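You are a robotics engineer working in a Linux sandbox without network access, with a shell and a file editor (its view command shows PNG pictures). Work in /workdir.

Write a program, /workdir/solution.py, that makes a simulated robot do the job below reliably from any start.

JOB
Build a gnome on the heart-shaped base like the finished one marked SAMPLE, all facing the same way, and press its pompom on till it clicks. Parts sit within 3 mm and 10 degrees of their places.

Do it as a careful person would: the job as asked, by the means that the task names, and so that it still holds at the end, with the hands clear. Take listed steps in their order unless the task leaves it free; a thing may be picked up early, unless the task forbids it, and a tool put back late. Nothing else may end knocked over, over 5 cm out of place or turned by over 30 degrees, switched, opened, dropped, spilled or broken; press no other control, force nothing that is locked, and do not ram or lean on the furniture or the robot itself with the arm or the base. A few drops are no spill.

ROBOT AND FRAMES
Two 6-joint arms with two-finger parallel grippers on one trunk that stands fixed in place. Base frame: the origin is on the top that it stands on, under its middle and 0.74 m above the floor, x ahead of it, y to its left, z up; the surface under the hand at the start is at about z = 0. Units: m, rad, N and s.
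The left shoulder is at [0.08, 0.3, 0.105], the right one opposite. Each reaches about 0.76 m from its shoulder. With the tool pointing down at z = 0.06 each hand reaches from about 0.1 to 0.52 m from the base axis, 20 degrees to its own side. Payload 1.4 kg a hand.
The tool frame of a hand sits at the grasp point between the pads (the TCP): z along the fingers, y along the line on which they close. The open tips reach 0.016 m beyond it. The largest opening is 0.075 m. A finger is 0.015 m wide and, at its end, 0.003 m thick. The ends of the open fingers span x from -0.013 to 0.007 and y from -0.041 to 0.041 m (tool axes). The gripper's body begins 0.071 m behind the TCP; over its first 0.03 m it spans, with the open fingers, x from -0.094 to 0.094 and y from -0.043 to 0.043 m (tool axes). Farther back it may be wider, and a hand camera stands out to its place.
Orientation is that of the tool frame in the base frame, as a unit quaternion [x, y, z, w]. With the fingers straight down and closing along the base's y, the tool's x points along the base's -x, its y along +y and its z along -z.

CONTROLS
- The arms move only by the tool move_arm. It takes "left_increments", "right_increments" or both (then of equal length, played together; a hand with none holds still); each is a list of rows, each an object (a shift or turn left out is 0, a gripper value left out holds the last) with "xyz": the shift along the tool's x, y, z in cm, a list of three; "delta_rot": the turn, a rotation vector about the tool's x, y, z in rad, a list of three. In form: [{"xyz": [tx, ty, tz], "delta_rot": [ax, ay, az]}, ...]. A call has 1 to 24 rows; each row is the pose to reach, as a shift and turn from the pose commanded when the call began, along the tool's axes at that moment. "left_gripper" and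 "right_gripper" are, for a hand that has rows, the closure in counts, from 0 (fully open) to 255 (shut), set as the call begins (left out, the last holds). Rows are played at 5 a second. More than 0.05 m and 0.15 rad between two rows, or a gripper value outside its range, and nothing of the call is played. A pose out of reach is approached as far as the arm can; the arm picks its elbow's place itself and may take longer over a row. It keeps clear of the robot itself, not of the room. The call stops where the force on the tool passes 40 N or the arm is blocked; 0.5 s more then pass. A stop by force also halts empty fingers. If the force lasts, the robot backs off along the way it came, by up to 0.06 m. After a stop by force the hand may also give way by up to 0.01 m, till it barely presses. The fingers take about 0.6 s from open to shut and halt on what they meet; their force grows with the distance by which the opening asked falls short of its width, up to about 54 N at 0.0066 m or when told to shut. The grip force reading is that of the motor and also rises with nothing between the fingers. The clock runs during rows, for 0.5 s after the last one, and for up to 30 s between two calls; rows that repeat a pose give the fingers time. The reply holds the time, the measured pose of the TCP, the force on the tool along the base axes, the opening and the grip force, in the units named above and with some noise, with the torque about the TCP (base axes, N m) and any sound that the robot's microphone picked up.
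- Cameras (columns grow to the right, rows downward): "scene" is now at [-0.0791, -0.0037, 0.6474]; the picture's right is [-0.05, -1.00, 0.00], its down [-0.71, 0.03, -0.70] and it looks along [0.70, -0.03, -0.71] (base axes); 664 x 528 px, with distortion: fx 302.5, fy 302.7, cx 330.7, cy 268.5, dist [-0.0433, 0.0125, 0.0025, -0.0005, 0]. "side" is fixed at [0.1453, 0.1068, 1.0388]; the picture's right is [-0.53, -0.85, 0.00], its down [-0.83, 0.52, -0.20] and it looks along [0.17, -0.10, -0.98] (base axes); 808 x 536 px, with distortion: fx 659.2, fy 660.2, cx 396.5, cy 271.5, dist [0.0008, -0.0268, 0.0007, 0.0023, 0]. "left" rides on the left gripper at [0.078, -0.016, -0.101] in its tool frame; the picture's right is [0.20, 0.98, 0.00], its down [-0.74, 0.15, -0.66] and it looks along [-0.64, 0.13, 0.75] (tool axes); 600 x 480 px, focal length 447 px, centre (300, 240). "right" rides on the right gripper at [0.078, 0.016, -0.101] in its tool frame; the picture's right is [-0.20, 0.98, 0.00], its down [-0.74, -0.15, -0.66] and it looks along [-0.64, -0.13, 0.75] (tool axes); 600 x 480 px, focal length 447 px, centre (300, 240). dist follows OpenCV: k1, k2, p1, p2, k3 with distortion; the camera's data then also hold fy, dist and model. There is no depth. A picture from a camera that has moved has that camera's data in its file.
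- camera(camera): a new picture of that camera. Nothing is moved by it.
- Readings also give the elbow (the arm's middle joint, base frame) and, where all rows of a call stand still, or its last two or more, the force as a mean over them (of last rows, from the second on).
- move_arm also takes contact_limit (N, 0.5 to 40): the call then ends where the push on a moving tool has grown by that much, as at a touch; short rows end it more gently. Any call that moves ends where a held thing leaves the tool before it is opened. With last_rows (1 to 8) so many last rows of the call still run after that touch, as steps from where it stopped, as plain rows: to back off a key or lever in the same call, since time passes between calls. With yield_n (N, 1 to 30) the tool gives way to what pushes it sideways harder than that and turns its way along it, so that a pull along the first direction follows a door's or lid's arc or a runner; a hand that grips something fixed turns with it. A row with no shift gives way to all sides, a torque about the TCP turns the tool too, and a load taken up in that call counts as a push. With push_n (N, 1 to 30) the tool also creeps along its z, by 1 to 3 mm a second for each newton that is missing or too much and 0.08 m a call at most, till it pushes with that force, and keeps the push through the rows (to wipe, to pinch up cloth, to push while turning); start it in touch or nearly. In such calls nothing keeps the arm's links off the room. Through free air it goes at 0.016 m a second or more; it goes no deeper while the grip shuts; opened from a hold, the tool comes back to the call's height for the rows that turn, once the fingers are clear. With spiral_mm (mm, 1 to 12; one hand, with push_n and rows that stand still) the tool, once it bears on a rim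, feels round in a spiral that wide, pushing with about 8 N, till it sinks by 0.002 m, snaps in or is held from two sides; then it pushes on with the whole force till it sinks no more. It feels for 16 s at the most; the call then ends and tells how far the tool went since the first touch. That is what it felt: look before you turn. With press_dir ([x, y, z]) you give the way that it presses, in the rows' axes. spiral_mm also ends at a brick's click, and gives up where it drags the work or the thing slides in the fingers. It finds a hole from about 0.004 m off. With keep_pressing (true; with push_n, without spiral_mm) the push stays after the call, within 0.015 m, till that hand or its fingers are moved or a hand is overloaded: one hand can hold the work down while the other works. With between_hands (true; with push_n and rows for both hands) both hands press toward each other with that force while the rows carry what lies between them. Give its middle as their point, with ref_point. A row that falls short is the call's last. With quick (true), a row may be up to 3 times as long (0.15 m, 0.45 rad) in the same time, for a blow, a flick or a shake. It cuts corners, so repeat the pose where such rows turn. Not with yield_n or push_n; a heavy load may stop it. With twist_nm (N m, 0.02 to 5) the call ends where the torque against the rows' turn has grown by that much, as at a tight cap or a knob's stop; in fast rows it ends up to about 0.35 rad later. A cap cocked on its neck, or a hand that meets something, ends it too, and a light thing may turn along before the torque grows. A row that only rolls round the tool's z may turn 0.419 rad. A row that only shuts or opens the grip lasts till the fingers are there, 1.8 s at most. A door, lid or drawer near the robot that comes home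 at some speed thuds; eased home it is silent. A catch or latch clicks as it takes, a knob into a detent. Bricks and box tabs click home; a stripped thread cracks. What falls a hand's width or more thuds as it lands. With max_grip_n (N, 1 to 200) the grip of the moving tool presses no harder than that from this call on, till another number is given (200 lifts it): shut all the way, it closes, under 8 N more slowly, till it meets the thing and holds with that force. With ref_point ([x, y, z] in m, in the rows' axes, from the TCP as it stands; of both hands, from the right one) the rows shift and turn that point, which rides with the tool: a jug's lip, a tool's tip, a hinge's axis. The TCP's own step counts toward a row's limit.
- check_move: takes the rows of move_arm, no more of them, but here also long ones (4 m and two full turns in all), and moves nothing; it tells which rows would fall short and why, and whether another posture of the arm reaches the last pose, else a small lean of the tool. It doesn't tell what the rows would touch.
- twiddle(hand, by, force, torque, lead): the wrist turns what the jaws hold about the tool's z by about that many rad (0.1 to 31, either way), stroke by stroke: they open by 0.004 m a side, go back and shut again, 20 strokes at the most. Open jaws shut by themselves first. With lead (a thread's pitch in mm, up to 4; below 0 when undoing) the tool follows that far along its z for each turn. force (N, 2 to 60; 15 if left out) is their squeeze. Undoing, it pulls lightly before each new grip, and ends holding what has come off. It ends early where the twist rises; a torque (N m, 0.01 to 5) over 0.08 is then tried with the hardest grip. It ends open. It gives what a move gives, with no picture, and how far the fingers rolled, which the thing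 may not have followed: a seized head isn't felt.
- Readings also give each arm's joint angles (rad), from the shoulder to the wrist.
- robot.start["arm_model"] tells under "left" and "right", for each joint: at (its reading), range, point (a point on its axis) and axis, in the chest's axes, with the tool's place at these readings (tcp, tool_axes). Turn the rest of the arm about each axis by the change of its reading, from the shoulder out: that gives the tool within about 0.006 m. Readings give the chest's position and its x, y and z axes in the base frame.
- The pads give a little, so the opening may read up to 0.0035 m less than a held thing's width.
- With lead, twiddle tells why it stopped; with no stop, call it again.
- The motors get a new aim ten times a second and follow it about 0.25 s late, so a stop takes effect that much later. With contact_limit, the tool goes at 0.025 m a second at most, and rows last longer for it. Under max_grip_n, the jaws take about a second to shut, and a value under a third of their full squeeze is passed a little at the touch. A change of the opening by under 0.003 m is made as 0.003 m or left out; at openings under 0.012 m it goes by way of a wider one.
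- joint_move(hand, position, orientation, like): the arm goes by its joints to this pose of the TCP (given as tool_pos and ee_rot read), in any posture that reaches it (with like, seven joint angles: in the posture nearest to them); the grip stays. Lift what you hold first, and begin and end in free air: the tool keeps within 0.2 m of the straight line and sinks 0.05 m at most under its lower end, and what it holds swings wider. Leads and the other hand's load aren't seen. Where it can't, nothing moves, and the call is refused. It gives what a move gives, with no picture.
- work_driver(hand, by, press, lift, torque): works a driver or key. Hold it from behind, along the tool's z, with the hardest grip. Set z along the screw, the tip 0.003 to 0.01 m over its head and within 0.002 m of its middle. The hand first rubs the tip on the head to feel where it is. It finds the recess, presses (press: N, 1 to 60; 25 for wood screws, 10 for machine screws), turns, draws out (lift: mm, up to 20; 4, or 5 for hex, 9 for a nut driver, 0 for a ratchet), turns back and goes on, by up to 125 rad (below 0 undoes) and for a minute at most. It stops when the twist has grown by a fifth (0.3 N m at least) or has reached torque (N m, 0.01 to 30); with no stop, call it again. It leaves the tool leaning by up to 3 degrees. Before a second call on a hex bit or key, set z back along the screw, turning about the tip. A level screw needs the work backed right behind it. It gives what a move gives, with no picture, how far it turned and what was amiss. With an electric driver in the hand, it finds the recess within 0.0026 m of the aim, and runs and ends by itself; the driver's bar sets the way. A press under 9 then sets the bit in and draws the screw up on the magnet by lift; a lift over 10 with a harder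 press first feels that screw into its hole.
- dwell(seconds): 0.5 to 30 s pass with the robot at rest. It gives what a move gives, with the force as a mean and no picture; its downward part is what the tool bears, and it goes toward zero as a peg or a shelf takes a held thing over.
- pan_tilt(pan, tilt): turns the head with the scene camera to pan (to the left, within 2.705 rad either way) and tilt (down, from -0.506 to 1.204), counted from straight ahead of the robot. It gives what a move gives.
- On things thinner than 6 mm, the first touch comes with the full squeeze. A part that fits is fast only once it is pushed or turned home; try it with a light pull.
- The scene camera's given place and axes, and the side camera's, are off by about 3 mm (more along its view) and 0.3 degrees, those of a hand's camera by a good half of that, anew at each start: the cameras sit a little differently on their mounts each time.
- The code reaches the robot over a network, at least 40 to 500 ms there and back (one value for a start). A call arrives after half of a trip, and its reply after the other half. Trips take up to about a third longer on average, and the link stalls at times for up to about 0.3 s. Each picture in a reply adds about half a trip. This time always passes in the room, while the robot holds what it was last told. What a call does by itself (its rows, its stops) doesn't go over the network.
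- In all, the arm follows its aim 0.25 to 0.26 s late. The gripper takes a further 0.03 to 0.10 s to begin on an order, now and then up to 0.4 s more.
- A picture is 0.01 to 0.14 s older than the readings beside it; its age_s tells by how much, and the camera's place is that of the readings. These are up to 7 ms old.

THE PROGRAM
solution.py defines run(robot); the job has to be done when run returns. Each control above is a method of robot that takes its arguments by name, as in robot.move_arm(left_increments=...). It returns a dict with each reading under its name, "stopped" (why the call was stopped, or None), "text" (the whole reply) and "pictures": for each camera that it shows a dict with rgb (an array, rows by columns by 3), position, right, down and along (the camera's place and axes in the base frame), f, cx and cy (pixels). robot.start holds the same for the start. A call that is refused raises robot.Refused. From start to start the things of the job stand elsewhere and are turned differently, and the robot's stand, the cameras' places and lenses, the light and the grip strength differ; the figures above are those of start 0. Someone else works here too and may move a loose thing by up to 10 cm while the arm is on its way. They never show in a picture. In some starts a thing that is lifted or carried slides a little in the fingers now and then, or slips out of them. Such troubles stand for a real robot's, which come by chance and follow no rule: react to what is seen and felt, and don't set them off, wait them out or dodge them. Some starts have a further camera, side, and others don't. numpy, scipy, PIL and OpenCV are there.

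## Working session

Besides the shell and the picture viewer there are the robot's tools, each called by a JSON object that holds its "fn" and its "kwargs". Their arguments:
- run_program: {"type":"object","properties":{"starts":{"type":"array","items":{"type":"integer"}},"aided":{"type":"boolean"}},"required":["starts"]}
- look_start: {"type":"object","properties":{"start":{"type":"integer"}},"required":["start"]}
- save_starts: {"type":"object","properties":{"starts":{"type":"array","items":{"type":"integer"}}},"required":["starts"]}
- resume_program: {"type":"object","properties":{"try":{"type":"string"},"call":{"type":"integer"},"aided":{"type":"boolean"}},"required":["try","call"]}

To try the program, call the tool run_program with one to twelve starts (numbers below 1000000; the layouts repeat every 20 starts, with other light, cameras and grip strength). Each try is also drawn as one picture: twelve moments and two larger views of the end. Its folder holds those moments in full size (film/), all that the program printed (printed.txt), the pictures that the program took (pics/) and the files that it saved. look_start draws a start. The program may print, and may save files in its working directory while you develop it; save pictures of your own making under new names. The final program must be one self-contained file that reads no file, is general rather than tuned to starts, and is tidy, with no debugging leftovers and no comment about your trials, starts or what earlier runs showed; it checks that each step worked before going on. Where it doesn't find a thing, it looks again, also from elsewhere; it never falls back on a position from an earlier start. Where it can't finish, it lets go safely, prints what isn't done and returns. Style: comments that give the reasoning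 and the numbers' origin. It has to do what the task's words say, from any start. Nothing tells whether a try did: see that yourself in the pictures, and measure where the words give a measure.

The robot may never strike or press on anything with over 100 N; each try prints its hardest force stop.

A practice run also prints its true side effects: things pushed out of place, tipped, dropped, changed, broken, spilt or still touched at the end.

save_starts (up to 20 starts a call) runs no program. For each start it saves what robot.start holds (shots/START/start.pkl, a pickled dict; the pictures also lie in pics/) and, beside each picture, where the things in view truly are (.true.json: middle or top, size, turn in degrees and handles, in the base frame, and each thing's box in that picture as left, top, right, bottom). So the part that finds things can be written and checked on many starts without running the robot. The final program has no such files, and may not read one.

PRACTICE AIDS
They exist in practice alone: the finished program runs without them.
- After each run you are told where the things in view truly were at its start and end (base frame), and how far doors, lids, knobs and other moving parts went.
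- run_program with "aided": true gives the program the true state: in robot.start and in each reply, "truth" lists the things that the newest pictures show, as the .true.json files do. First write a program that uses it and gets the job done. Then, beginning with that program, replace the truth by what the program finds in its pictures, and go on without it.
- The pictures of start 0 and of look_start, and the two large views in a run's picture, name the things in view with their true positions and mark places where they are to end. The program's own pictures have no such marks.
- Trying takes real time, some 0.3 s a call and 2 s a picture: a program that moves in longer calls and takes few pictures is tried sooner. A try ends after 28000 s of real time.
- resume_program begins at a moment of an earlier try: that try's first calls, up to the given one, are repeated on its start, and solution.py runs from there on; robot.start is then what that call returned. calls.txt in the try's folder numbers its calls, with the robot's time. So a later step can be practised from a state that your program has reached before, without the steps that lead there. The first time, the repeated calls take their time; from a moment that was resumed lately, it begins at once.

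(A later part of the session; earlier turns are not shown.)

```bash
cd /workdir; cat src/50_edges* src/55_belief*
```

```text
# ---------------------------------------------------------------- edges in pictures

class Picture:
    """A camera's picture without distortion, with its colour gradients."""

    def __init__(self, data):
        self.f = data["f"]
        self.centre = np.array([data["cx"], data["cy"]]) - 0.5
        self.rgb = np.ascontiguousarray(data["rgb"])
        if data.get("dist") is not None:
            lens, square = (np.array([[self.f, 0, self.centre[0]], [0, fy, self.centre[1]], [0, 0, 1]])
                            for fy in (data["fy"], self.f))
            self.rgb = cv2.undistort(self.rgb, lens, np.array(data["dist"]), None, square)
        self.size = np.array(self.rgb.shape[1::-1])
        u, _, v = np.linalg.svd(np.c_[data["right"], data["down"], data["along"]])
        self.told = pose(u @ v, data["position"])
        # The root brings out edges between dark things, such as shoes and fingers.
        smooth = cv2.GaussianBlur(np.sqrt(self.rgb.astype(np.float32) / 255 + 0.01), (0, 0), 0.7)
        self.gx = cv2.Sobel(smooth, -1, 1, 0, scale=1 / 8)
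        self.gy = cv2.Sobel(smooth, -1, 0, 1, scale=1 / 8)
        self._nearness = None

    def project(self, eye, points):
        local = (points - eye[:3, 3]) @ eye[:3, :3]
        return local[..., :2] / np.maximum(local[..., 2:], MM) * self.f + self.centre

    def inside(self, pixels, border=4):
        return np.all((pixels > border) & (pixels < self.size - 1 - border), -1)

    def slope(self, eye, points, normals):
        """Pixels that each point's image moves along its normal, per metre of each axis."""
        local = (points - eye[:3, 3]) @ eye[:3, :3]
        along = -(normals * local[:, :2]).sum(1) / local[:, 2]
        return np.c_[normals, along] * (self.f / local[:, 2:]) @ eye[:3, :3].T

    def nearness(self):
        """For 12 directions, a map that falls from 1 with the distance to an edge facing that way."""
        if self._nearness is None:
            xx, yy, xy = ((a * b).sum(2) for a, b in ((self.gx, self.gx), (self.gy, self.gy), (self.gx, self.gy)))
            angle, strength = 0.5 * np.arctan2(2 * xy, xx - yy), np.sqrt(np.hypot(xx - yy, 2 * xy))
            y, x = np.indices(angle.shape, np.float32)
            ridge = strength > 0.012
            for sign in (1, -1):
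                ridge &= strength >= cv2.remap(strength, x + sign * np.cos(angle), y + sign * np.sin(angle),
                                               cv2.INTER_LINEAR)
            self._nearness = np.array([
                np.exp(-cv2.distanceTransform(np.uint8(~ridge | (abs(np.cos(angle - k * np.pi / 12)) < 0.955)),
                                              cv2.DIST_L2, 3).clip(0, 60) / 2.5) for k in range(12)])
        return self._nearness

    def slide(self, pixels, normals, reach):
        """Mean nearness of an outline to edges, for every shift up to `reach` pixels."""
        facing = np.round(np.arctan2(normals[:, 1], normals[:, 0]) * 12 / np.pi).astype(int) % 12
        # Beyond the border the outline gets what it would get by chance.
        padded = {k: np.pad(self.nearness()[k], reach, constant_values=0.2) for k in set(facing)}
        width = 2 * reach + 1
        total = np.zeros((width, width), np.float32)
        for (u, v), k in zip(np.round(pixels).astype(int), facing):
            total += padded[k][v:v + width, u:u + width]
        return total / len(pixels)

    def probe(self, pixels, normals, spread):
        """Offset along each normal to the likeliest edge within `spread` pixels, and trust in it (0 to 1)."""
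        reach = np.ceil(2.5 * spread + 1)
        steps = np.arange(-reach, reach + 0.1, 0.5)
        tangents = normals @ [[0, -1], [1, 0]]
        gx = gy = 0
        for aside in (-1.5, 0, 1.5):
            grid = np.float32((pixels + aside * tangents)[:, None] + steps[:, None] * normals[:, None])
            gx = gx + cv2.remap(self.gx, grid, None, cv2.INTER_LINEAR) / 3
            gy = gy + cv2.remap(self.gy, grid, None, cv2.INTER_LINEAR) / 3
        across, along = (norm(gx * d[:, 0, None, None] + gy * d[:, 1, None, None], 2) for d in (normals, tangents))
        before, peak, after = across[:, :-2], across[:, 1:-1], across[:, 2:]
        is_edge = (peak > before) & (peak >= after) & (along[:, 1:-1] < 0.5 * peak)
        offset = is_edge * (steps[1:-1] + 0.25 * (after - before) / np.maximum(2 * peak - before - after, 1e-9))
        # 0.015 a pixel is some three times the gradient of the cameras' grain.
        trust = (is_edge * peak ** 2 / (peak ** 2 + 0.015 ** 2) * np.sqrt(peak / (across.max(1)[:, None] + 1e-9))
                 * np.exp(-0.5 * (offset / spread) ** 2))
        best = np.arange(len(pixels)), trust.argmax(1)
        return offset[best], trust[best]


def hidden(points, eye, screens):
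    """Which points the screens, each (model, pose, margin), hide from the eye."""
    covered = np.zeros(len(points), bool)
    for model, T, margin in screens:
        back = inv(T)
        local, local_eye = put(back, points), put(back, eye[:3, 3])
        for piece in model:
            covered |= piece.hides(local, local_eye, margin)
    return covered


def outline(picture, eye, model, T, screens=(), spacing=3.0):
    """Points on the visible edges of a model: in the room, in the picture, and their outward normals there."""
    local_eye = put(inv(T), eye[:3, 3])
    found = [np.zeros((0, 10))]
    for index, piece in enumerate(model):
        a, b = piece.edges(local_eye) if piece.drawn else ((), ())
        if len(a):
            lengths = norm(picture.project(eye, put(T, a)) - picture.project(eye, put(T, b)), 1).clip(0, 1500)
            ends = np.cumsum(lengths)
            marks = np.arange(spacing / 2, ends[-1], spacing)
            k = np.searchsorted(ends, marks)
            way = (b - a)[k]
            found.append(np.c_[a[k] + way * ((ends[k] - marks) / lengths[k])[:, None], way / norm(way, 1)[:, None],
                               np.tile(piece.middle, (len(k), 1)), np.full(len(k), index)])
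    found = np.vstack(found)
    points = put(T, found[:, :3])
    found = found[picture.inside(picture.project(eye, points)) & ((points - eye[:3, 3]) @ eye[:3, 2] > 0.02)]
    covered = hidden(put(T, found[:, :3]), eye, screens)
    # Seams between solids are no edges; marks lie on a solid and are lifted clear of it for this test.
    is_mark = np.array([isinstance(piece, Mark) for piece in model])[found[:, 9].astype(int)]
    lifted = found[:, :3] + np.outer(is_mark, 0.3 * MM * UP)
    for index, piece in enumerate(model):
        covered |= piece.hides(lifted, local_eye, 0.1 * MM) & (found[:, 9] != index)
    found = found[~covered]
    pixels, ahead, middles = (picture.project(eye, put(T, p))
                              for p in (found[:, :3], found[:, :3] + 0.1 * MM * found[:, 3:6], found[:, 6:9]))
    normals = (ahead - pixels) @ [[0, 1], [-1, 0]]
    normals /= norm(normals, 1)[:, None] + 1e-12
    normals[(normals * (pixels - middles)).sum(1) < 0] *= -1
    return put(T, found[:, :3]), pixels, normals, found[:, 9].astype(int)


class Match:
    """Fit of a model's outline to a picture, given the covariance `doubt` of its twist from T.

    It yields the twist, its quality (mean trust in the outline's points: about 0.8 where
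    the thing is, 0.3 anywhere else) and what the picture alone tells, as normal equations.
    """

    def __init__(self, picture, eye, model, T, doubt, screens=()):
        self.picture, self.eye, self.model, self.T, self.doubt, self.screens = picture, eye, model, T, doubt, screens
        self.twist, self.quality, self.count, self.surprise = np.zeros(6), 0.0, 0, 0.0
        points, pixels, normals, rates = self.trace(self.twist)
        self.in_view = len(points) >= 12
        if self.in_view:
            spread = np.sqrt((rates @ doubt * rates).sum(1).max())
            guesses = [np.zeros(6)] + (self.guesses(points, normals, rates) if spread > 1.5 else [])
            self.twist = max((self.refine(guess, (2.5, 1.7)) for guess in guesses), key=lambda fit: fit[0])[1]
            self.twist = self.refine(self.twist, (1.4, 1.1, 1.0))[1]

    def trace(self, twist):
        T = nudged(self.T, twist)
        size = max(norm(piece.points - piece.middle, 1).max() for piece in self.model)
        spacing = np.clip(size * self.picture.f / norm(T[:3, 3] - self.eye[:3, 3]) / 20, 1.5, 5)
        points, pixels, normals, _ = outline(self.picture, self.eye, self.model, T, self.screens, spacing)
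        slope = self.picture.slope(self.eye, points, normals)
        return points, pixels, normals, np.c_[slope, np.cross(points - T[:3, 3], slope)]

    def guesses(self, points, normals, rates):
        """The few best twists of a coarse search: slides across the picture, at several turns and distances."""
        picture, eye, middle = self.picture, self.eye, points.mean(0)
        slope = picture.slope(eye, np.array([middle, middle]), np.eye(2))
        drift = np.c_[slope, np.cross(middle - self.T[:3, 3], slope)]
        scatter = drift @ self.doubt @ drift.T + 0.5 * np.eye(2)
        weight = np.linalg.inv(scatter)
        follow = self.doubt @ drift.T @ weight
        variances, ways = np.linalg.eigh(self.doubt - follow @ drift @ self.doubt)
        root = ways * np.sqrt(variances.clip(0))
        _, sizes, modes = np.linalg.svd(rates @ root / np.sqrt(len(rates)), full_matrices=False)
        # Steps of 2.5 pixels along the two modes that deform the outline most, out to 2.5 sigma.
        steps = [np.arange(-n, n + 1) * 2.5 / max(n, 1) for n in np.minimum(sizes[:2], (7, 2)).astype(int)]
        reach = int(min(3 * np.sqrt(scatter.diagonal().max()) + 2, 110))
        shifts = np.indices((2 * reach + 1,) * 2)[::-1].reshape(2, -1).T - reach
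        penalty = (shifts @ weight * shifts).sum(1)
        found = []
        for amounts in product(*steps):
            twist = root @ modes[:2].T @ amounts
            pixels = picture.project(eye, put(nudged(self.T, twist) @ inv(self.T), points))
            inside = picture.inside(pixels)
            if inside.sum() >= 8:
                score = picture.slide(pixels[inside], normals[inside], reach).ravel()
                score = score - 0.008 * (penalty + np.dot(amounts, amounts))
                found.append((score.max(), twist + follow @ shifts[score.argmax()]))
        return [twist for _, twist in sorted(found, key=lambda guess: -guess[0])[:3]]

    def refine(self, twist, spreads):
        for spread in spreads:
            points, pixels, normals, rates = self.trace(twist)
            self.count = len(points)
            if self.count < 12:
                self.quality = 0.0
                return -np.inf, twist
            offsets, trust = self.picture.probe(pixels, normals, spread)
            self.quality = trust.mean()
            weights = trust / max(1, 0.7 * spread) ** 2
            offsets = offsets + rates @ twist
            # Blur and shading move all edges outward or inward alike, by some 0.3 pixels: that is left free.
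            common, total = weights @ rates, weights.sum() + 1 / 0.3 ** 2
            self.information = rates.T @ (rates * weights[:, None]) - np.outer(common, common) / total
            self.evidence = rates.T @ (weights * offsets) - common * (weights @ offsets) / total
            pull = np.linalg.solve(np.eye(6) + self.information @ self.doubt, self.evidence)
            twist = self.doubt @ pull
            self.surprise = pull @ twist
        return self.quality - 0.004 * self.surprise, twist


# ---------------------------------------------------------------- belief

def sigmas(shift, turn):
    """Six standard deviations of a twist from millimetres and degrees, one or three of each."""
    return np.r_[np.broadcast_to(shift, 3) * MM, np.broadcast_to(turn, 3) * DEG]


def read_joints(reply, hand):
    return np.delete(reply[hand + "_joint angles"], 2)


class Belief:
    """One Kalman filter over the errors of both arms, the cameras' mounts and the poses of all things.

    The readings are millimetres and degrees off, while the fits have play of under a millimetre.
    Every picture ties its camera to what it shows, so that the filter learns the arms as they work.
    Cameras and things are frames that hang on a parent: the room (None), a hand or another thing.
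    """

    # What the model of an arm leaves unexplained; it changes gradually with the posture.
    WOBBLE = sigmas((0.35, 0.35, 0.5), 0.09)

    def __init__(self, start):
        self.P, self.slot, self.terms, self.parent, self.local = np.zeros((0, 0)), {}, {}, {}, {}
        self.q, self.opening, self.slack, self.views = {}, {}, {}, {}
        for hand in SIDE:
            # Six offsets of the joints, the sag of the four loaded ones, and the backlash of the first.
            self.add_terms(hand, np.r_[np.array([1.5, 1.5, 1.5, 2, 2, 4]) * DEG, [0.07] * 4, 0.07 * DEG])
            self.terms[hand][10] = 0.14 * DEG
            self.add_terms(hand + " foot", sigmas((4, 4, 1.5), (0.6, 0.7, 0.01)))
            self.add_terms(hand + " wobble", self.WOBBLE)
            self.q[hand], self.slack[hand] = read_joints(start, hand), 0.0
            self.opening[hand] = start[hand + "_gripper_width"]
            mount = inv(forward(hand, self.q[hand])) @ Picture(start["pictures"][hand]).told
            self.place(hand + " camera", hand, mount, sigmas(2, 0.2))
            self.place(hand + " fingers", hand, pose(), sigmas(0.05, 0.02))

    def reserve(self, name, sigma):
        if name not in self.slot:
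            self.slot[name] = slice(len(self.P), len(self.P) + len(sigma))
            self.P = np.pad(self.P, (0, len(sigma)))
        own = self.slot[name]
        self.P[own, :] = self.P[:, own] = 0
        self.P[own, own] = np.diag(sigma ** 2)

    def add_terms(self, name, sigma):
        self.reserve(name, sigma)
        self.terms[name] = np.zeros(len(sigma))

    def place(self, name, parent, local, sigma):
        self.reserve(name, sigma)
        self.parent[name], self.local[name] = parent, local

    def loosen(self, name, sigma):
        """Allow that a frame has moved by this much, along its parent's axes."""
        self.P[self.slot[name], self.slot[name]] += np.diag(sigma ** 2)

    def fade(self, name, kept, sigma):
        """Keep a share of what is known about errors that change by chance."""
        self.P[self.slot[name], :] *= kept
        self.P[:, self.slot[name]] *= kept
        self.terms[name] *= kept
        self.loosen(name, sigma * np.sqrt(1 - kept ** 2))

    def family(self, name):
        """A frame and all things that hang on it."""
        return [name] + [kin for child in self.things() if self.parent[child] == name for kin in self.family(child)]

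    def supposing(self, poses={}, postures={}):
        """A belief for planning, with things put elsewhere in the room or arms in other postures."""
        other = copy(self)
        other.local, other.q = {**self.local, **poses}, {**self.q, **postures}
        other.parent = {**self.parent, **dict.fromkeys(poses)}
        return other

    def things(self):
        return [name for name in MODELS if name in self.local]

    def root(self, name):
        """The hand that carries a frame, or None."""
        return name if name is None or name in SIDE else self.root(self.parent[name])

    def moved(self, hand, postures):
        """Take an arm's way to a new reading."""
        way = np.diff(np.vstack([self.q[hand], postures]), axis=0)
        # The first link trails its motor by the gear's backlash, which some 4 mrad take up.
        for step in way[:, 0]:
            self.slack[hand] = np.clip(self.slack[hand] - step / 0.002, -1, 1)
        length = norm(way, 1).sum()
        self.fade(hand + " wobble", np.exp(-length / 0.8) * (1 - min(0.15, length / 0.04)), self.WOBBLE)
        self.q[hand] = postures[-1]

    def joint_rates(self, hand, q):
        return np.c_[np.eye(6), np.diag(weight_levers(hand, q))[:, 1:5], self.slack[hand] * np.eye(6)[0]]

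    def foot_rates(self, hand, q):
        return carry(forward(hand, q)[:3, 3] - arm_foot(hand))

    def stray(self, hand, q):
        return self.foot_rates(hand, q) @ self.terms[hand + " foot"] + self.terms[hand + " wobble"]

    def tool_at(self, hand, q):
        """Where the tool truly is when the joints read q."""
        return nudged(forward(hand, q + self.joint_rates(hand, q) @ self.terms[hand]), self.stray(hand, q))

    def joints_for(self, hand, T, margin=None):
        """What the joints read when the tool truly is at T."""
        q = inverse(hand, T)
        for _ in range(2):
            true = inverse(hand, nudged(T, -self.stray(hand, q)), margin)
            if true is None:
                return None
            q = true - self.joint_rates(hand, q) @ self.terms[hand]
        within = margin is None or (np.all(q > JOINT_MIN + margin) and np.all(q < JOINT_MAX - margin))
        return q if within else None

    def pose(self, name):
        if name is None:
            return pose()
        if name in SIDE:
            return self.tool_at(name, self.q[name])
        return self.pose(self.parent[name]) @ self.local[name]

    def joint_effects(self, hand, name):
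        """The twist of a hand, or of what it holds, for a turn of each joint."""
        true = self.q[hand] + self.joint_rates(hand, self.q[hand]) @ self.terms[hand]
        return carry(self.pose(name)[:3, 3] - self.pose(hand)[:3, 3]) @ jacobian(hand, true)

    def rates(self, name):
        """How a frame's twist in the room depends on the errors."""
        J = np.zeros((6, len(self.P)))
        if name in SIDE:
            J[:, self.slot[name]] = jacobian(name, self.q[name]) @ self.joint_rates(name, self.q[name])
            J[:, self.slot[name + " foot"]] = self.foot_rates(name, self.q[name])
            J[:, self.slot[name + " wobble"]] = np.eye(6)
        elif name is not None:
            R = self.pose(self.parent[name])[:3, :3]
            J = carry(R @ self.local[name][:3, 3]) @ self.rates(self.parent[name])
            J[:, self.slot[name]] += both(R)
        return J

    def rates_from(self, name, other):
        """The same for a frame's twist as another frame sees it, still along the room's axes."""
        return self.rates(name) - carry(self.pose(name)[:3, 3] - self.pose(other)[:3, 3]) @ self.rates(other)

    def doubt(self, name, other):
        H = self.rates_from(name, other)
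        return H @ self.P @ H.T

    def sight(self, name, camera, T, sigma):
        """Put a thing where a camera shows it: it shares that camera's errors, besides its own `sigma`."""
        self.place(name, camera, inv(self.pose(camera)) @ T, np.zeros(6))
        self.hang(name, None)
        # It stands on something level, so an error of the camera moves it along the line of sight instead.
        ray = T[:3, 3] - self.pose(camera)[:3, 3]
        change = np.eye(len(self.P))
        change[self.slot[name], self.slot[name]] = np.diag([1, 1, 1, 0, 0, 1.0])
        change[self.slot[name], self.slot[name].start + 2] -= np.r_[ray / ray[2], 0, 0, 0]
        self.P = change @ self.P @ change.T
        self.loosen(name, sigma)

    def stand(self, name, height, sigma):
        """Let a thing in the room come to stand upright on something level, give or take `sigma`."""
        T, own = self.pose(name), self.slot[name]
        self.local[name] = standing(T[0, 3], T[1, 3], height, yaw_of(T))
        known = slice(own.start + 2, own.start + 5)
        self.P[known, :] = self.P[:, known] = 0
        self.loosen(name, sigma)

    def hang(self, name, parent):
        """Give a frame another parent without moving it."""
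        change = np.eye(len(self.P))
        change[self.slot[name]] = both(self.pose(parent)[:3, :3].T) @ self.rates_from(name, parent)
        self.P = change @ self.P @ change.T
        self.parent[name], self.local[name] = parent, inv(self.pose(parent)) @ self.pose(name)

    def view_bias(self, name, camera, points, f):
        """Name and rates of the error that a thing's fit has in one view, from flaws of its model and the light.

        It stays while the view does, so that looking twice tells what has changed but makes nothing surer.
        """
        key, T, eye = f"{name} from {camera}", self.pose(name), self.pose(camera)
        middle, view = points.mean(0), put(inv(T), eye[:3, 3])
        ray = middle - eye[:3, 3]
        if key not in self.terms:
            self.add_terms(key, np.ones(6))
        self.fade(key, np.exp(-norm(view - self.views.get(key, view)) / (0.3 * norm(ray))), np.ones(6))
        self.views[key] = view
        # Edges are some 0.3 pixels off. That tells little on place and roll, more on distance and lean.
        error = np.hypot(0.3 * norm(ray) / f, 0.08 * MM)
        angle = error / np.sqrt(points.var(0).sum())
        right = unit(np.cross(eye[:3, 1], ray))
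        axes = np.c_[right, np.cross(unit(ray), right), unit(ray)]
        sizes = np.diag([error, error, 1.3 * angle * norm(ray), 2.5 * angle, 2.5 * angle, angle])
        return key, carry(T[:3, 3] - middle) @ both(axes) @ sizes

    def absorb(self, H, match, noise):
        PH = self.P @ H.T
        gain = PH @ np.linalg.inv(np.eye(6) + match.information @ (H @ PH + noise))
        step = gain @ match.evidence
        self.P -= gain @ match.information @ PH.T
        self.P = (self.P + self.P.T) / 2
        for key in self.terms:
            self.terms[key] += step[self.slot[key]]
        for key in self.local:
            self.local[key] = nudged(self.local[key], step[self.slot[key]])

    def model(self, name):
        return MODELS[name] if name in MODELS else hand_model(round(self.opening[name.split()[0]], 4))

    def screens(self, but=None):
        """All that may hide something. An edge close beside a finger is left out too, lest it be mistaken."""
        return ([(MODELS[name], self.pose(name), 0.2 * MM) for name in self.things() if name != but]
                + [(self.model(name), self.pose(name), 1.2 * MM)
                   for name in ("left fingers", "right fingers") if name != but])

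    def see(self, picture, camera, name, moved_by=None):
        """Fit a frame's model to a picture and learn from it: True, False, or None where it is out of view.

        If it does not fit where it should be, it may have moved by the standard deviations `moved_by`.
        """
        eye, model, screens = self.pose(camera), self.model(name), self.screens(name)
        points = outline(picture, eye, model, self.pose(name), screens)[0]
        if len(points) < 8:
            return None
        key, bias = self.view_bias(name, camera, points, picture.f)
        H = self.rates_from(name, camera)
        H[:, self.slot[key]] = bias
        noise = 0.4 ** 2 * bias @ bias.T
        given, doubt = (picture, eye, model, nudged(self.pose(name), bias @ self.terms[key])), H @ self.P @ H.T + noise
        match = Match(*given, doubt, screens)
        if not match.in_view:
            return None
        if moved_by is not None and (match.quality < 0.62 or match.surprise > 16):
            axes = both(self.pose(self.parent[name])[:3, :3])
            wider = Match(*given, doubt + axes @ np.diag(moved_by ** 2) @ axes.T, screens)
            if wider.quality > max(0.5, match.quality + (0.1 if match.surprise < 16 else -0.01)):
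                self.loosen(name, moved_by)
                match = wider
        if match.quality < 0.45 or match.surprise > 30:
            return False
        self.absorb(H, match, noise)
        return True
```

```bash
cd /workdir; cat src/60_search* src/70_room* src/75_arms*
```

```text
# ---------------------------------------------------------------- search
# Colours are log(red / green), log(green / blue) and log brightness, each less that of the
# grey table, which takes out the light and the camera's cast. Given are mean and deviation.

COLOURS = {"base": ((0.11, 0.24, 0.18), (0.05, 0.06, 0.28)), "board": ((0.20, 0.335, -0.1), (0.05, 0.06, 0.25)),
           "shoes": ((0.03, 0, -1.1), (0.12, 0.12, 0.35)), "body": ((0.05, -0.08, 0), (0.06, 0.04, 0.25)),
           "beard": ((0, 0, 0.33), (0.06, 0.06, 0.18)), "nose": ((0.17, 0.16, 0.19), (0.06, 0.06, 0.25)),
           "stake": ((0.54, -0.17, -0.07), (0.15, 0.08, 0.3)), "hat": ((0.75, -0.05, -0.44), (0.25, 0.12, 0.35)),
           "pompom": ((0.24, -0.12, 0.25), (0.1, 0.06, 0.3)), "plinth": ((-0.045, -0.085, -0.23), (0.04, 0.04, 0.25))}


def heart_paint(height):
    edge = mirrored(HEART)[::2] - [0, 10]
    return [("base", 1, level(np.vstack([0.85 * edge, 0.4 * edge]) + [0, 10], height)),
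            ("base", -1, level(1.2 * edge + [0, 10], height))]


def board_paint(height):
    edge = np.vstack([rectangle(190, 200), rectangle(190, 70), rectangle(70, 200)])
    return [("board", 1, level(0.87 * edge, height)), ("board", -1, level(1.2 * edge, height))]


def part_paint(name, inner, radius, height):
    return [(name, 1, np.array(inner, float)), (name, -1, level(circle(radius, corners=8), height))]


# Points of each thing that have its colour (weight 1), and points round it that do not (-1).
PAINT = {
    "base": heart_paint(20),
    "sample": heart_paint(50) + [("hat", 1, np.array([(*POST, z) for z in (150, 165, 180, 195)])),
                                 ("plinth", 1, level(mirrored([[40, -75], [80, -75], [80, -45]]), 30))],
    "beard board": board_paint(15),
    "hat board": board_paint(28),
    "shoes": part_paint("shoes", np.vstack([level(circle(13, corners=4), 14), level(rectangle(32, 16, (0, -30)), 9)]),
                        60, 8),
    "body": part_paint("body", level(circle(14, corners=6), 28), 50, 28),
    "beard": part_paint("beard", np.vstack([level(circle(14, corners=6), 10), [(0, -25, 8), (0, -35, 0)]]), 60, 6),
    "nose": part_paint("nose", level(circle(3, corners=4), 16), 18, 16),
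    "stake": part_paint("stake", [(x, 0, z) for x in (-16, 16) for z in (84, 93)], 45, 85),
    "hat": part_paint("hat", [(0, 0, 40), (0, 0, 55), *level(circle(10, corners=4), 18)], 50, 25),
    "pompom": part_paint("pompom", level(circle(5, corners=4), 12), 24, 12),
}
ROUND = ("body", "nose", "hat", "pompom")
TABLE_TOP = np.mgrid[0.06:0.68:0.004, -0.58:0.58:0.004]


def ground(belief, spots):
    """Height of what a part would stand on at each spot: a board or the table."""
    height = np.zeros(len(spots))
    for board in set(BOARD_HEIGHT) & set(belief.things()):
        local = put(inv(belief.pose(board)), level(spots, 0))
        height[np.all(abs(local[:, :2]) < (0.095, 0.1), 1)] = BOARD_HEIGHT[board]
    return height


class Search:
    """Looks for one thing by its colours, in those parts of a picture that no other thing explains."""

    def __init__(self, belief, picture, camera, name):
        self.belief, self.picture, self.camera, self.name = belief, picture, camera, name
        self.eye = belief.pose(camera)
        # A board is nearly square: the parts on it tell its front.
        self.paint = PAINT[name] + [(part, 0.3, PAINT[part][0][2] + spot) for part, (board, spot) in STOCK.items()
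                                    if board == name and belief.parent.get(part, name) == name]
        logs = np.log(cv2.GaussianBlur(picture.rgb.astype(np.float32), (0, 0), 1) + 4)
        colours = np.dstack([logs[..., 0] - logs[..., 1], logs[..., 1] - logs[..., 2], logs.mean(2)])
        # Most of the table is bare, so the median is its own colour.
        pixels = picture.project(self.eye, level(TABLE_TOP[:, 10::5, 30:-30:5].reshape(2, -1).T, 0))
        u, v = pixels[picture.inside(pixels)].astype(int).T
        colours -= np.median(colours[v, u], 0)
        free = self.unexplained()
        self.likeness = {key: free * np.exp(-0.5 * (((colours - COLOURS[key][0]) / COLOURS[key][1]) ** 2).sum(2))
                         for key, _, _ in self.paint}

    def unexplained(self):
        belief, free = self.belief, np.ones(self.picture.rgb.shape[:2], np.float32)
        skipped = belief.family(self.name) + list(BOARD_HEIGHT) * (self.name in SEAT)
        for other in set(belief.things() + ["left fingers", "right fingers"]) - set(skipped):
            for piece in belief.model(other):
                points = put(belief.pose(other), piece.points)
                if ((points - self.eye[:3, 3]) @ self.eye[:3, 2]).min() > 0.01:
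                    cv2.fillConvexPoly(free, cv2.convexHull(np.int32(self.picture.project(self.eye, points))), 0)
        for x, y, z, radius in np.vstack([link_spheres(hand, belief.q[hand]) for hand in SIDE]):
            depth = ([x, y, z] - self.eye[:3, 3]) @ self.eye[:3, 2]
            if depth > 0.1:
                u, v = self.picture.project(self.eye, np.array([x, y, z]))
                cv2.circle(free, (int(u), int(v)), int(radius * self.picture.f / depth), 0, -1)
        return free

    def share(self, paint, spots, R):
        """How much of the paint is seen if the thing stands at each of the spots, turned by R."""
        total = 0
        for colour, weight, points in paint:
            pixels = self.picture.project(self.eye, spots[:, None] + points @ R.T * MM)
            u, v = np.round(pixels).astype(int).clip(0, self.picture.size - 1).T
            total = total + weight * (self.likeness[colour][v, u].T * self.picture.inside(pixels, 0)).mean(1)
        return total / sum(weight for _, weight, _ in paint if weight > 0)

    def share_where_believed(self):
        T = self.belief.pose(self.name)
        return self.share(self.paint, T[:3, 3] + level(circle(3 * MM, corners=6), 0), T[:3, :3]).max()

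    def places(self):
        step = 1 if self.name in SEAT else 2
        spots = TABLE_TOP[:, ::step, ::step].reshape(2, -1).T
        spots = np.c_[spots, ground(self.belief, spots) * (self.name in SEAT)]
        yaws = np.zeros(1) if self.name in ROUND else np.arange(36) * 10 * DEG
        rough = np.max([self.share(self.paint, spots, rot_z(yaw)) for yaw in yaws[::6]], 0)
        spots = spots[np.argsort(-rough)[:800]]
        scores = np.array([self.share(self.paint, spots, rot_z(yaw)) for yaw in yaws])
        found = []
        while len(found) < 5 and scores.max() > 0.2:
            k, i = np.unravel_index(scores.argmax(), scores.shape)
            found.append((scores[k, i], standing(*spots[i], yaws[k])))
            scores[np.ix_(abs(wrap(yaws - yaws[k])) < 25 * DEG, norm(spots - spots[i], 1) < 0.02)] = 0
        return found

    def best(self):
        """The likeliest pose anywhere on the table and the boards, or None. The edges decide among the few best."""
        doubt = np.diag(sigmas((5, 5, 0.5), (0.2, 0.2, 0.1 if self.name in ROUND else 7)) ** 2)
        screens, rated = self.belief.screens(self.name), []
        for share, T in self.places():
            match = Match(self.picture, self.eye, MODELS[self.name], T, doubt, screens)
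            if match.quality > 0.45 or self.name in SEAT:
                rated.append((share + match.quality * (0.4 if self.name in SEAT else 1),
                              nudged(T, match.twist) if match.quality > 0.45 else T))
        return max(rated, key=lambda entry: entry[0])[1] if rated else None


# ---------------------------------------------------------------- free room
# An arm is a cloud of spheres (x, y, z, radius). The fingers are exact; the rest is padded,
# the more the farther it is from them, so that one least clearance serves for all of it.

@lru_cache(32)
def hand_spheres(hand, opening):
    spheres = []
    for z in (15.6, 12, 8, 4, 0, -5, -11, -18, -26, -36, -48):
        low, high, inner, outer = (np.interp(-z, -FINGER[:, 0], FINGER[:, k]) for k in range(1, 5))
        spheres += [(x, side * (opening / MM / 2 + y), z, 0.4 + max(0, -z) / 25) for side in (1, -1)
                    for y in (inner, outer) for x in np.linspace(low, high, 3 + int(max(0, -z) / 15))]
    spheres += [(x, y, -73, 16) for x in np.linspace(-85, 10, 8) for y in np.linspace(-54, 54, 9)]
    spheres += [(-44, 0, z, 40) for z in (-105, -135, -166)]
    # The camera, a cube of 26 mm, and its stalk.
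    spheres += [(80, -16 * SIDE[hand], -106, 23)] + [(x, -16 * SIDE[hand], -108, 13) for x in (5, 25, 45)]
    return np.array(spheres) * MM


def link_spheres(hand, q):
    _, (foot, shoulder, elbow, wrist, centre, _), _ = linkage(hand, q)
    points = np.vstack([np.linspace(centre, wrist, 2), np.linspace(wrist, elbow, 6)[1:],
                        np.linspace(elbow, shoulder, 5)[1:], foot + np.outer((0.03, 0.07, 0.11), UP)])
    # check_move keeps the hand 65 mm from the axis of the arm's foot.
    return np.c_[points, [0.047] * 11 + [0.065] * 3]


def spheres_at(T, spheres):
    return np.c_[put(T, spheres[:, :3]), spheres[:, 3]]


def gap(spheres, others):
    apart = cdist(spheres[:, :3], others[:, :3]) - others[:, 3]
    return apart.min(1) - spheres[:, 3]


def surface(name):
    """Some points on a thing, as spheres."""
    points = np.vstack([piece.points[::len(piece.points) // 40 + 1] for piece in MODELS[name]
                        if isinstance(piece, Solid)])
    return np.c_[points, np.zeros(len(points))]


# The head's mast; and the table's top, whose walls stand behind and to the left.
MAST = np.array([[-0.05, 0, z, 0.05] for z in np.arange(0, 0.7, 0.06)])
FARTHEST, WIDEST = 0.68, 0.60


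class Room:
    """What one arm must keep clear of, as now believed. `touching` are things that it is meant to touch."""

    def __init__(self, belief, hand, opening=None, touching=(), loaded=True, other_q=None):
        self.belief, self.hand, other = belief, hand, OTHER[hand]
        self.own = self.cloud(hand, belief.opening[hand] if opening is None else opening, loaded)
        other_q = belief.q[other] if other_q is None else other_q
        self.other = np.vstack([spheres_at(belief.tool_at(other, other_q), self.cloud(other, belief.opening[other])),
                                link_spheres(other, other_q)])
        # The robot stops its arms short of each other by itself, so these keep 15 mm more.
        self.other = np.vstack([self.other[::-2] + [0, 0, 0, 0.015], MAST])
        self.things = [(MODELS[name], inv(belief.pose(name))) for name in belief.things()
                       if belief.root(name) is None and name not in touching]

    def cloud(self, hand, opening, loaded=True):
        back = inv(self.belief.pose(hand))
        return np.vstack([hand_spheres(hand, round(opening, 3))]
                         + [spheres_at(back @ self.belief.pose(name), surface(name))
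                            for name in self.belief.family(hand)[1:] if loaded])

    def clearance(self, postures):
        """The least distance to anything, for each posture."""
        hands = np.array([spheres_at(self.belief.tool_at(self.hand, q), self.own) for q in postures])
        links = np.array([link_spheres(self.hand, q) for q in postures])
        own_arm = [gap(hand[hand[:, 3] > 0.01], link[-6:]).min() for hand, link in zip(hands, links)]
        spheres = np.concatenate([hands, links[:, :7]], 1).reshape(-1, 4)
        points = spheres[:, :3]
        free = np.min([points[:, 2], FARTHEST - points[:, 0], WIDEST - points[:, 1]], 0)
        for model, back in self.things:
            local = put(back, points)
            near = np.flatnonzero(norm(local[:, :2], 1) < 0.2)
            for piece in model:
                if isinstance(piece, Solid):
                    free[near] = np.minimum(free[near], piece.distance(local[near]))
        free -= spheres[:, 3]
        free[::3] = np.minimum(free[::3], gap(spheres[::3], self.other))
        return np.minimum(free.reshape(len(postures), -1).min(1), own_arm)

    def sweep(self, start, end):
        """How far the hand goes between two postures, counting its turn at a lever of 10 cm."""
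        twist = twist_to(forward(self.hand, end), forward(self.hand, start))
        return norm(twist[:3]) + 0.1 * norm(twist[3:])

    def detours(self, q):
        """Postures above a given one and drawn back from it, leaning out as far as the wrist then has to."""
        T = forward(self.hand, q)
        back = unit((arm_foot(self.hand) - T[:3, 3]) * [1, 1, 0])
        for up, away in ((0.03, 0), (0.07, 0), (0.12, 0), (0.18, 0.02), (0.02, 0.07), (0.08, 0.08), (0.15, 0.12)):
            q = inverse(self.hand, shifted(T, up * UP + away * back))
            yield q.clip(JOINT_MIN + 0.1, JOINT_MAX - 0.1)

    def route(self, goal, wanted=0.012):
        """The shortest of some ways by straight lines in joint space that keeps clear, or None."""
        ends = [self.belief.q[self.hand], goal]
        at_ends = np.minimum(self.clearance(ends) - 1.5 * MM, wanted)
        if at_ends[1] < -MM:
            return None
        postures = [ends[0], *self.detours(ends[0]), *self.detours(goal), parked(self.hand), goal]
        last = len(postures) - 1

        @lru_cache(None)
        def is_free(i, j):
            line = np.linspace(postures[i], postures[j], 3 + int(self.sweep(postures[i], postures[j]) / 0.012))
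            # Close to its ends a way need be only about as clear as they are.
            needed = [min(wanted, *(room + 0.15 * self.sweep(q, end) for room, end in zip(at_ends, ends)))
                      for q in line]
            return np.all(self.clearance(line) > needed)

        lengths = np.array([[self.sweep(a, b) + 0.03 for b in postures] for a in postures])
        while True:
            total, before = dijkstra(lengths, indices=0, return_predecessors=True)
            if np.isinf(total[last]):
                return None
            way = [last]
            while way[0]:
                way.insert(0, before[way[0]])
            blocked = next(((i, j) for i, j in zip(way, way[1:]) if not is_free(i, j)), None)
            if blocked is None:
                return [postures[i] for i in way[1:]]
            lengths[blocked] = lengths[blocked[::-1]] = np.inf


def parked(hand):
    """High and out to the side, where the arm hides nothing from the head."""
    return inverse(hand, pose(attitude(0.65 * SIDE[hand], 0.45), (0.24, 0.44 * SIDE[hand], 0.21)))


# ---------------------------------------------------------------- moving

class Trouble(Exception):
    """A step did not work. The things are looked over again before the next try."""


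class Lag:
    """How far each joint stays behind its command: by its sag, and by its friction in the way it last went.

    Both differ from arm to arm, so a small Kalman filter per joint learns them from what the moves miss by.
    """

    def __init__(self):
        self.values = np.c_[np.zeros(6), np.array([5, 11, 11, 7, 6, 5]) * 1e-3]
        self.P = np.array([np.diag([0.004, 0.4 * friction]) ** 2 for friction in self.values[:, 1]])
        self.way = np.zeros(6)

    def rates(self):
        return np.c_[np.ones(6), self.way]

    def lead(self):
        return (self.rates() * self.values).sum(1)

    def turn(self, step):
        """A joint that turns back has to cross its friction; the command does that at three times the pace."""
        self.way = (self.way + 3 * step / self.values[:, 1]).clip(-1, 1)

    def learn(self, miss, went):
        # The sag changes with the posture, and the motors' aims scatter by some 2.5 mrad.
        self.P[:, 0, 0] += (np.array([0.4, 1, 1, 1, 0.6, 0.4]) * min(0.006, 0.0012 + 0.02 * norm(went))) ** 2
        PH = np.einsum("jab,jb->ja", self.P, self.rates()) * (abs(self.way) > 0.9)[:, None]
        gain = PH / ((PH * self.rates()).sum(1) + 0.0025 ** 2)[:, None]
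        # A joint that has not stirred was short by more than it shows.
        miss = miss + 0.002 * self.way * (went == 0)
        self.values = self.values + gain * miss.clip(-0.015, 0.015)[:, None]
        self.values[:, 1] = self.values[:, 1].clip(0.002, 0.025)
        self.P = self.P - gain[:, :, None] * PH[:, None, :]


class Arms:
    """Moves the arms through joint postures, and tells the belief what they read.

    `goal` is the posture meant. `command` runs ahead of it by the lag; rows count from there.
    """

    def __init__(self, robot, belief):
        self.robot, self.belief, self.reply = robot, belief, robot.start
        self.goal, self.command = dict(belief.q), dict(belief.q)
        self.lag = {hand: Lag() for hand in SIDE}

    def send(self, hand, postures, way=None, **options):
        """Play one call of rows. `way` says which way each joint is to push; at 0 its friction holds it."""
        back, lag, rows = inv(forward(hand, self.command[hand])), self.lag[hand], []
        for q in postures:
            lag.turn(q - self.goal[hand])
            if way is not None:
                lag.way = way
            self.goal[hand], self.command[hand] = q, q + lag.lead()
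            row = back @ forward(hand, self.command[hand])
            rows.append({"xyz": (100 * row[:3, 3]).tolist(), "delta_rot": turn_of(row[:3, :3]).tolist()})
        self.reply = self.robot.move_arm(**{hand + "_increments": rows}, **options)
        self.belief.opening[hand] = self.reply[hand + "_gripper_width"]
        q = read_joints(self.reply, hand)
        self.belief.moved(hand, np.array(postures) + q - postures[-1])
        if self.reply["stopped"]:
            # After a stop the robot counts from where the arm is.
            self.goal[hand], self.command[hand], lag.way = q, q, np.zeros(6)
            raise Trouble(f"the {hand} arm was stopped: {self.reply['stopped']}")

    def play(self, hand, postures, way=None, free=True, **options):
        """Play rows, and one more for the arm to come to rest. What a `free` tool misses by is due to the lag."""
        postures, start = [*postures, postures[-1]], self.belief.q[hand]
        for first in range(0, len(postures), 24):
            self.send(hand, postures[first:first + 24], way, **options)
        if free:
            q = self.belief.q[hand]
            self.lag[hand].learn(self.goal[hand] - q, q - start)
            self.goal[hand] = q

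    def eased(self, hand, start, end, pace=0.04):
        """Rows along a straight line in joint space, starting and ending slowly."""
        poses = [forward(hand, q) for q in np.linspace(start, end, 9)]
        steps = 8 * np.array([twist_to(b, a) for a, b in zip(poses, poses[1:])])
        count = 1 + int(np.pi / 2 * max(norm(steps[:, :3], 1).max() / pace, norm(steps[:, 3:], 1).max() / (2.6 * pace)))
        return [start + (end - start) * (1 - np.cos(np.pi * (k + 1) / count)) / 2 for k in range(count)]

    def travel(self, hand, goal, opening=None):
        """Go to a posture by a way that is clear of everything; False if there is none."""
        way = Room(self.belief, hand, opening).route(goal)
        if way is None:
            return False
        rows = []
        for q in way:
            rows += self.eased(hand, rows[-1] if rows else self.belief.q[hand], q)
        self.play(hand, rows, **({} if opening is None else {hand + "_gripper": self.counts(opening)}))
        return True

    def follow(self, hand, poses, free=True):
        """Take the tool through true poses."""
        postures = [self.belief.joints_for(hand, T) for T in poses]
        self.play(hand, [q.clip(JOINT_MIN + 0.015, JOINT_MAX - 0.015) for q in postures], free=free)

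    def glide(self, hand, T, pace=0.01, free=True):
        """Take the tool in a straight line from its goal to a pose."""
        start = self.belief.tool_at(hand, self.goal[hand])
        twist = twist_to(T, start)
        count = 1 + int(max(norm(twist[:3]), 0.1 * norm(twist[3:])) / pace)
        self.follow(hand, [nudged(start, twist * (k + 1) / count) for k in range(count)], free)

    def rise(self, hand, height, pace=0.01, free=True):
        self.glide(hand, shifted(self.belief.tool_at(hand, self.goal[hand]), height * UP), pace, free)

    def nudge(self, hand, step, free=True):
        """Turn some joints a little. The others are left to their friction, which holds them dead still."""
        count = 1 + int(abs(step).max() / 0.008)
        self.play(hand, [self.belief.q[hand] + step * (k + 1) / count for k in range(count)], np.sign(step), free)

    def settle(self, hand, frame, target, gauge, tries=10):
        """Bring the tool, or the part that it holds, so near a pose that `gauge` times its miss is within 1.

        Each joint that turns lands a few mrad off, so only those turn that are needed and scatter least.
        """
        belief = self.belief
        for attempt in range(tries + 1):
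            T = belief.pose(frame)
            miss = gauge @ twist_to(target, T)
            if abs(miss).max() < 1 or attempt == tries:
                return abs(miss).max() < 1
            rates, options = gauge @ belief.joint_effects(hand, frame), []
            for chosen in product((0, 1), repeat=6):
                step = np.linalg.lstsq(rates * chosen, miss, rcond=1e-9)[0] * chosen
                if abs(miss - rates @ step).max() < 0.75 and abs(step).max() < 0.2:
                    options.append((norm(rates * chosen) + 30 * norm(step), chosen, step))
            if not options:
                return False
            self.nudge(hand, min(options)[2])

    @staticmethod
    def counts(opening):
        return int(np.clip(round(255 * (1 - opening / FULL_OPENING)), 0, 255))

    def open(self, hand, opening):
        self.send(hand, [self.belief.q[hand]], np.zeros(6), **{hand + "_gripper": self.counts(opening)})

    def shut(self, hand, force):
        self.send(hand, [self.belief.q[hand]] * 2, np.zeros(6), max_grip_n=force, **{hand + "_gripper": 255})
        return self.belief.opening[hand]
```

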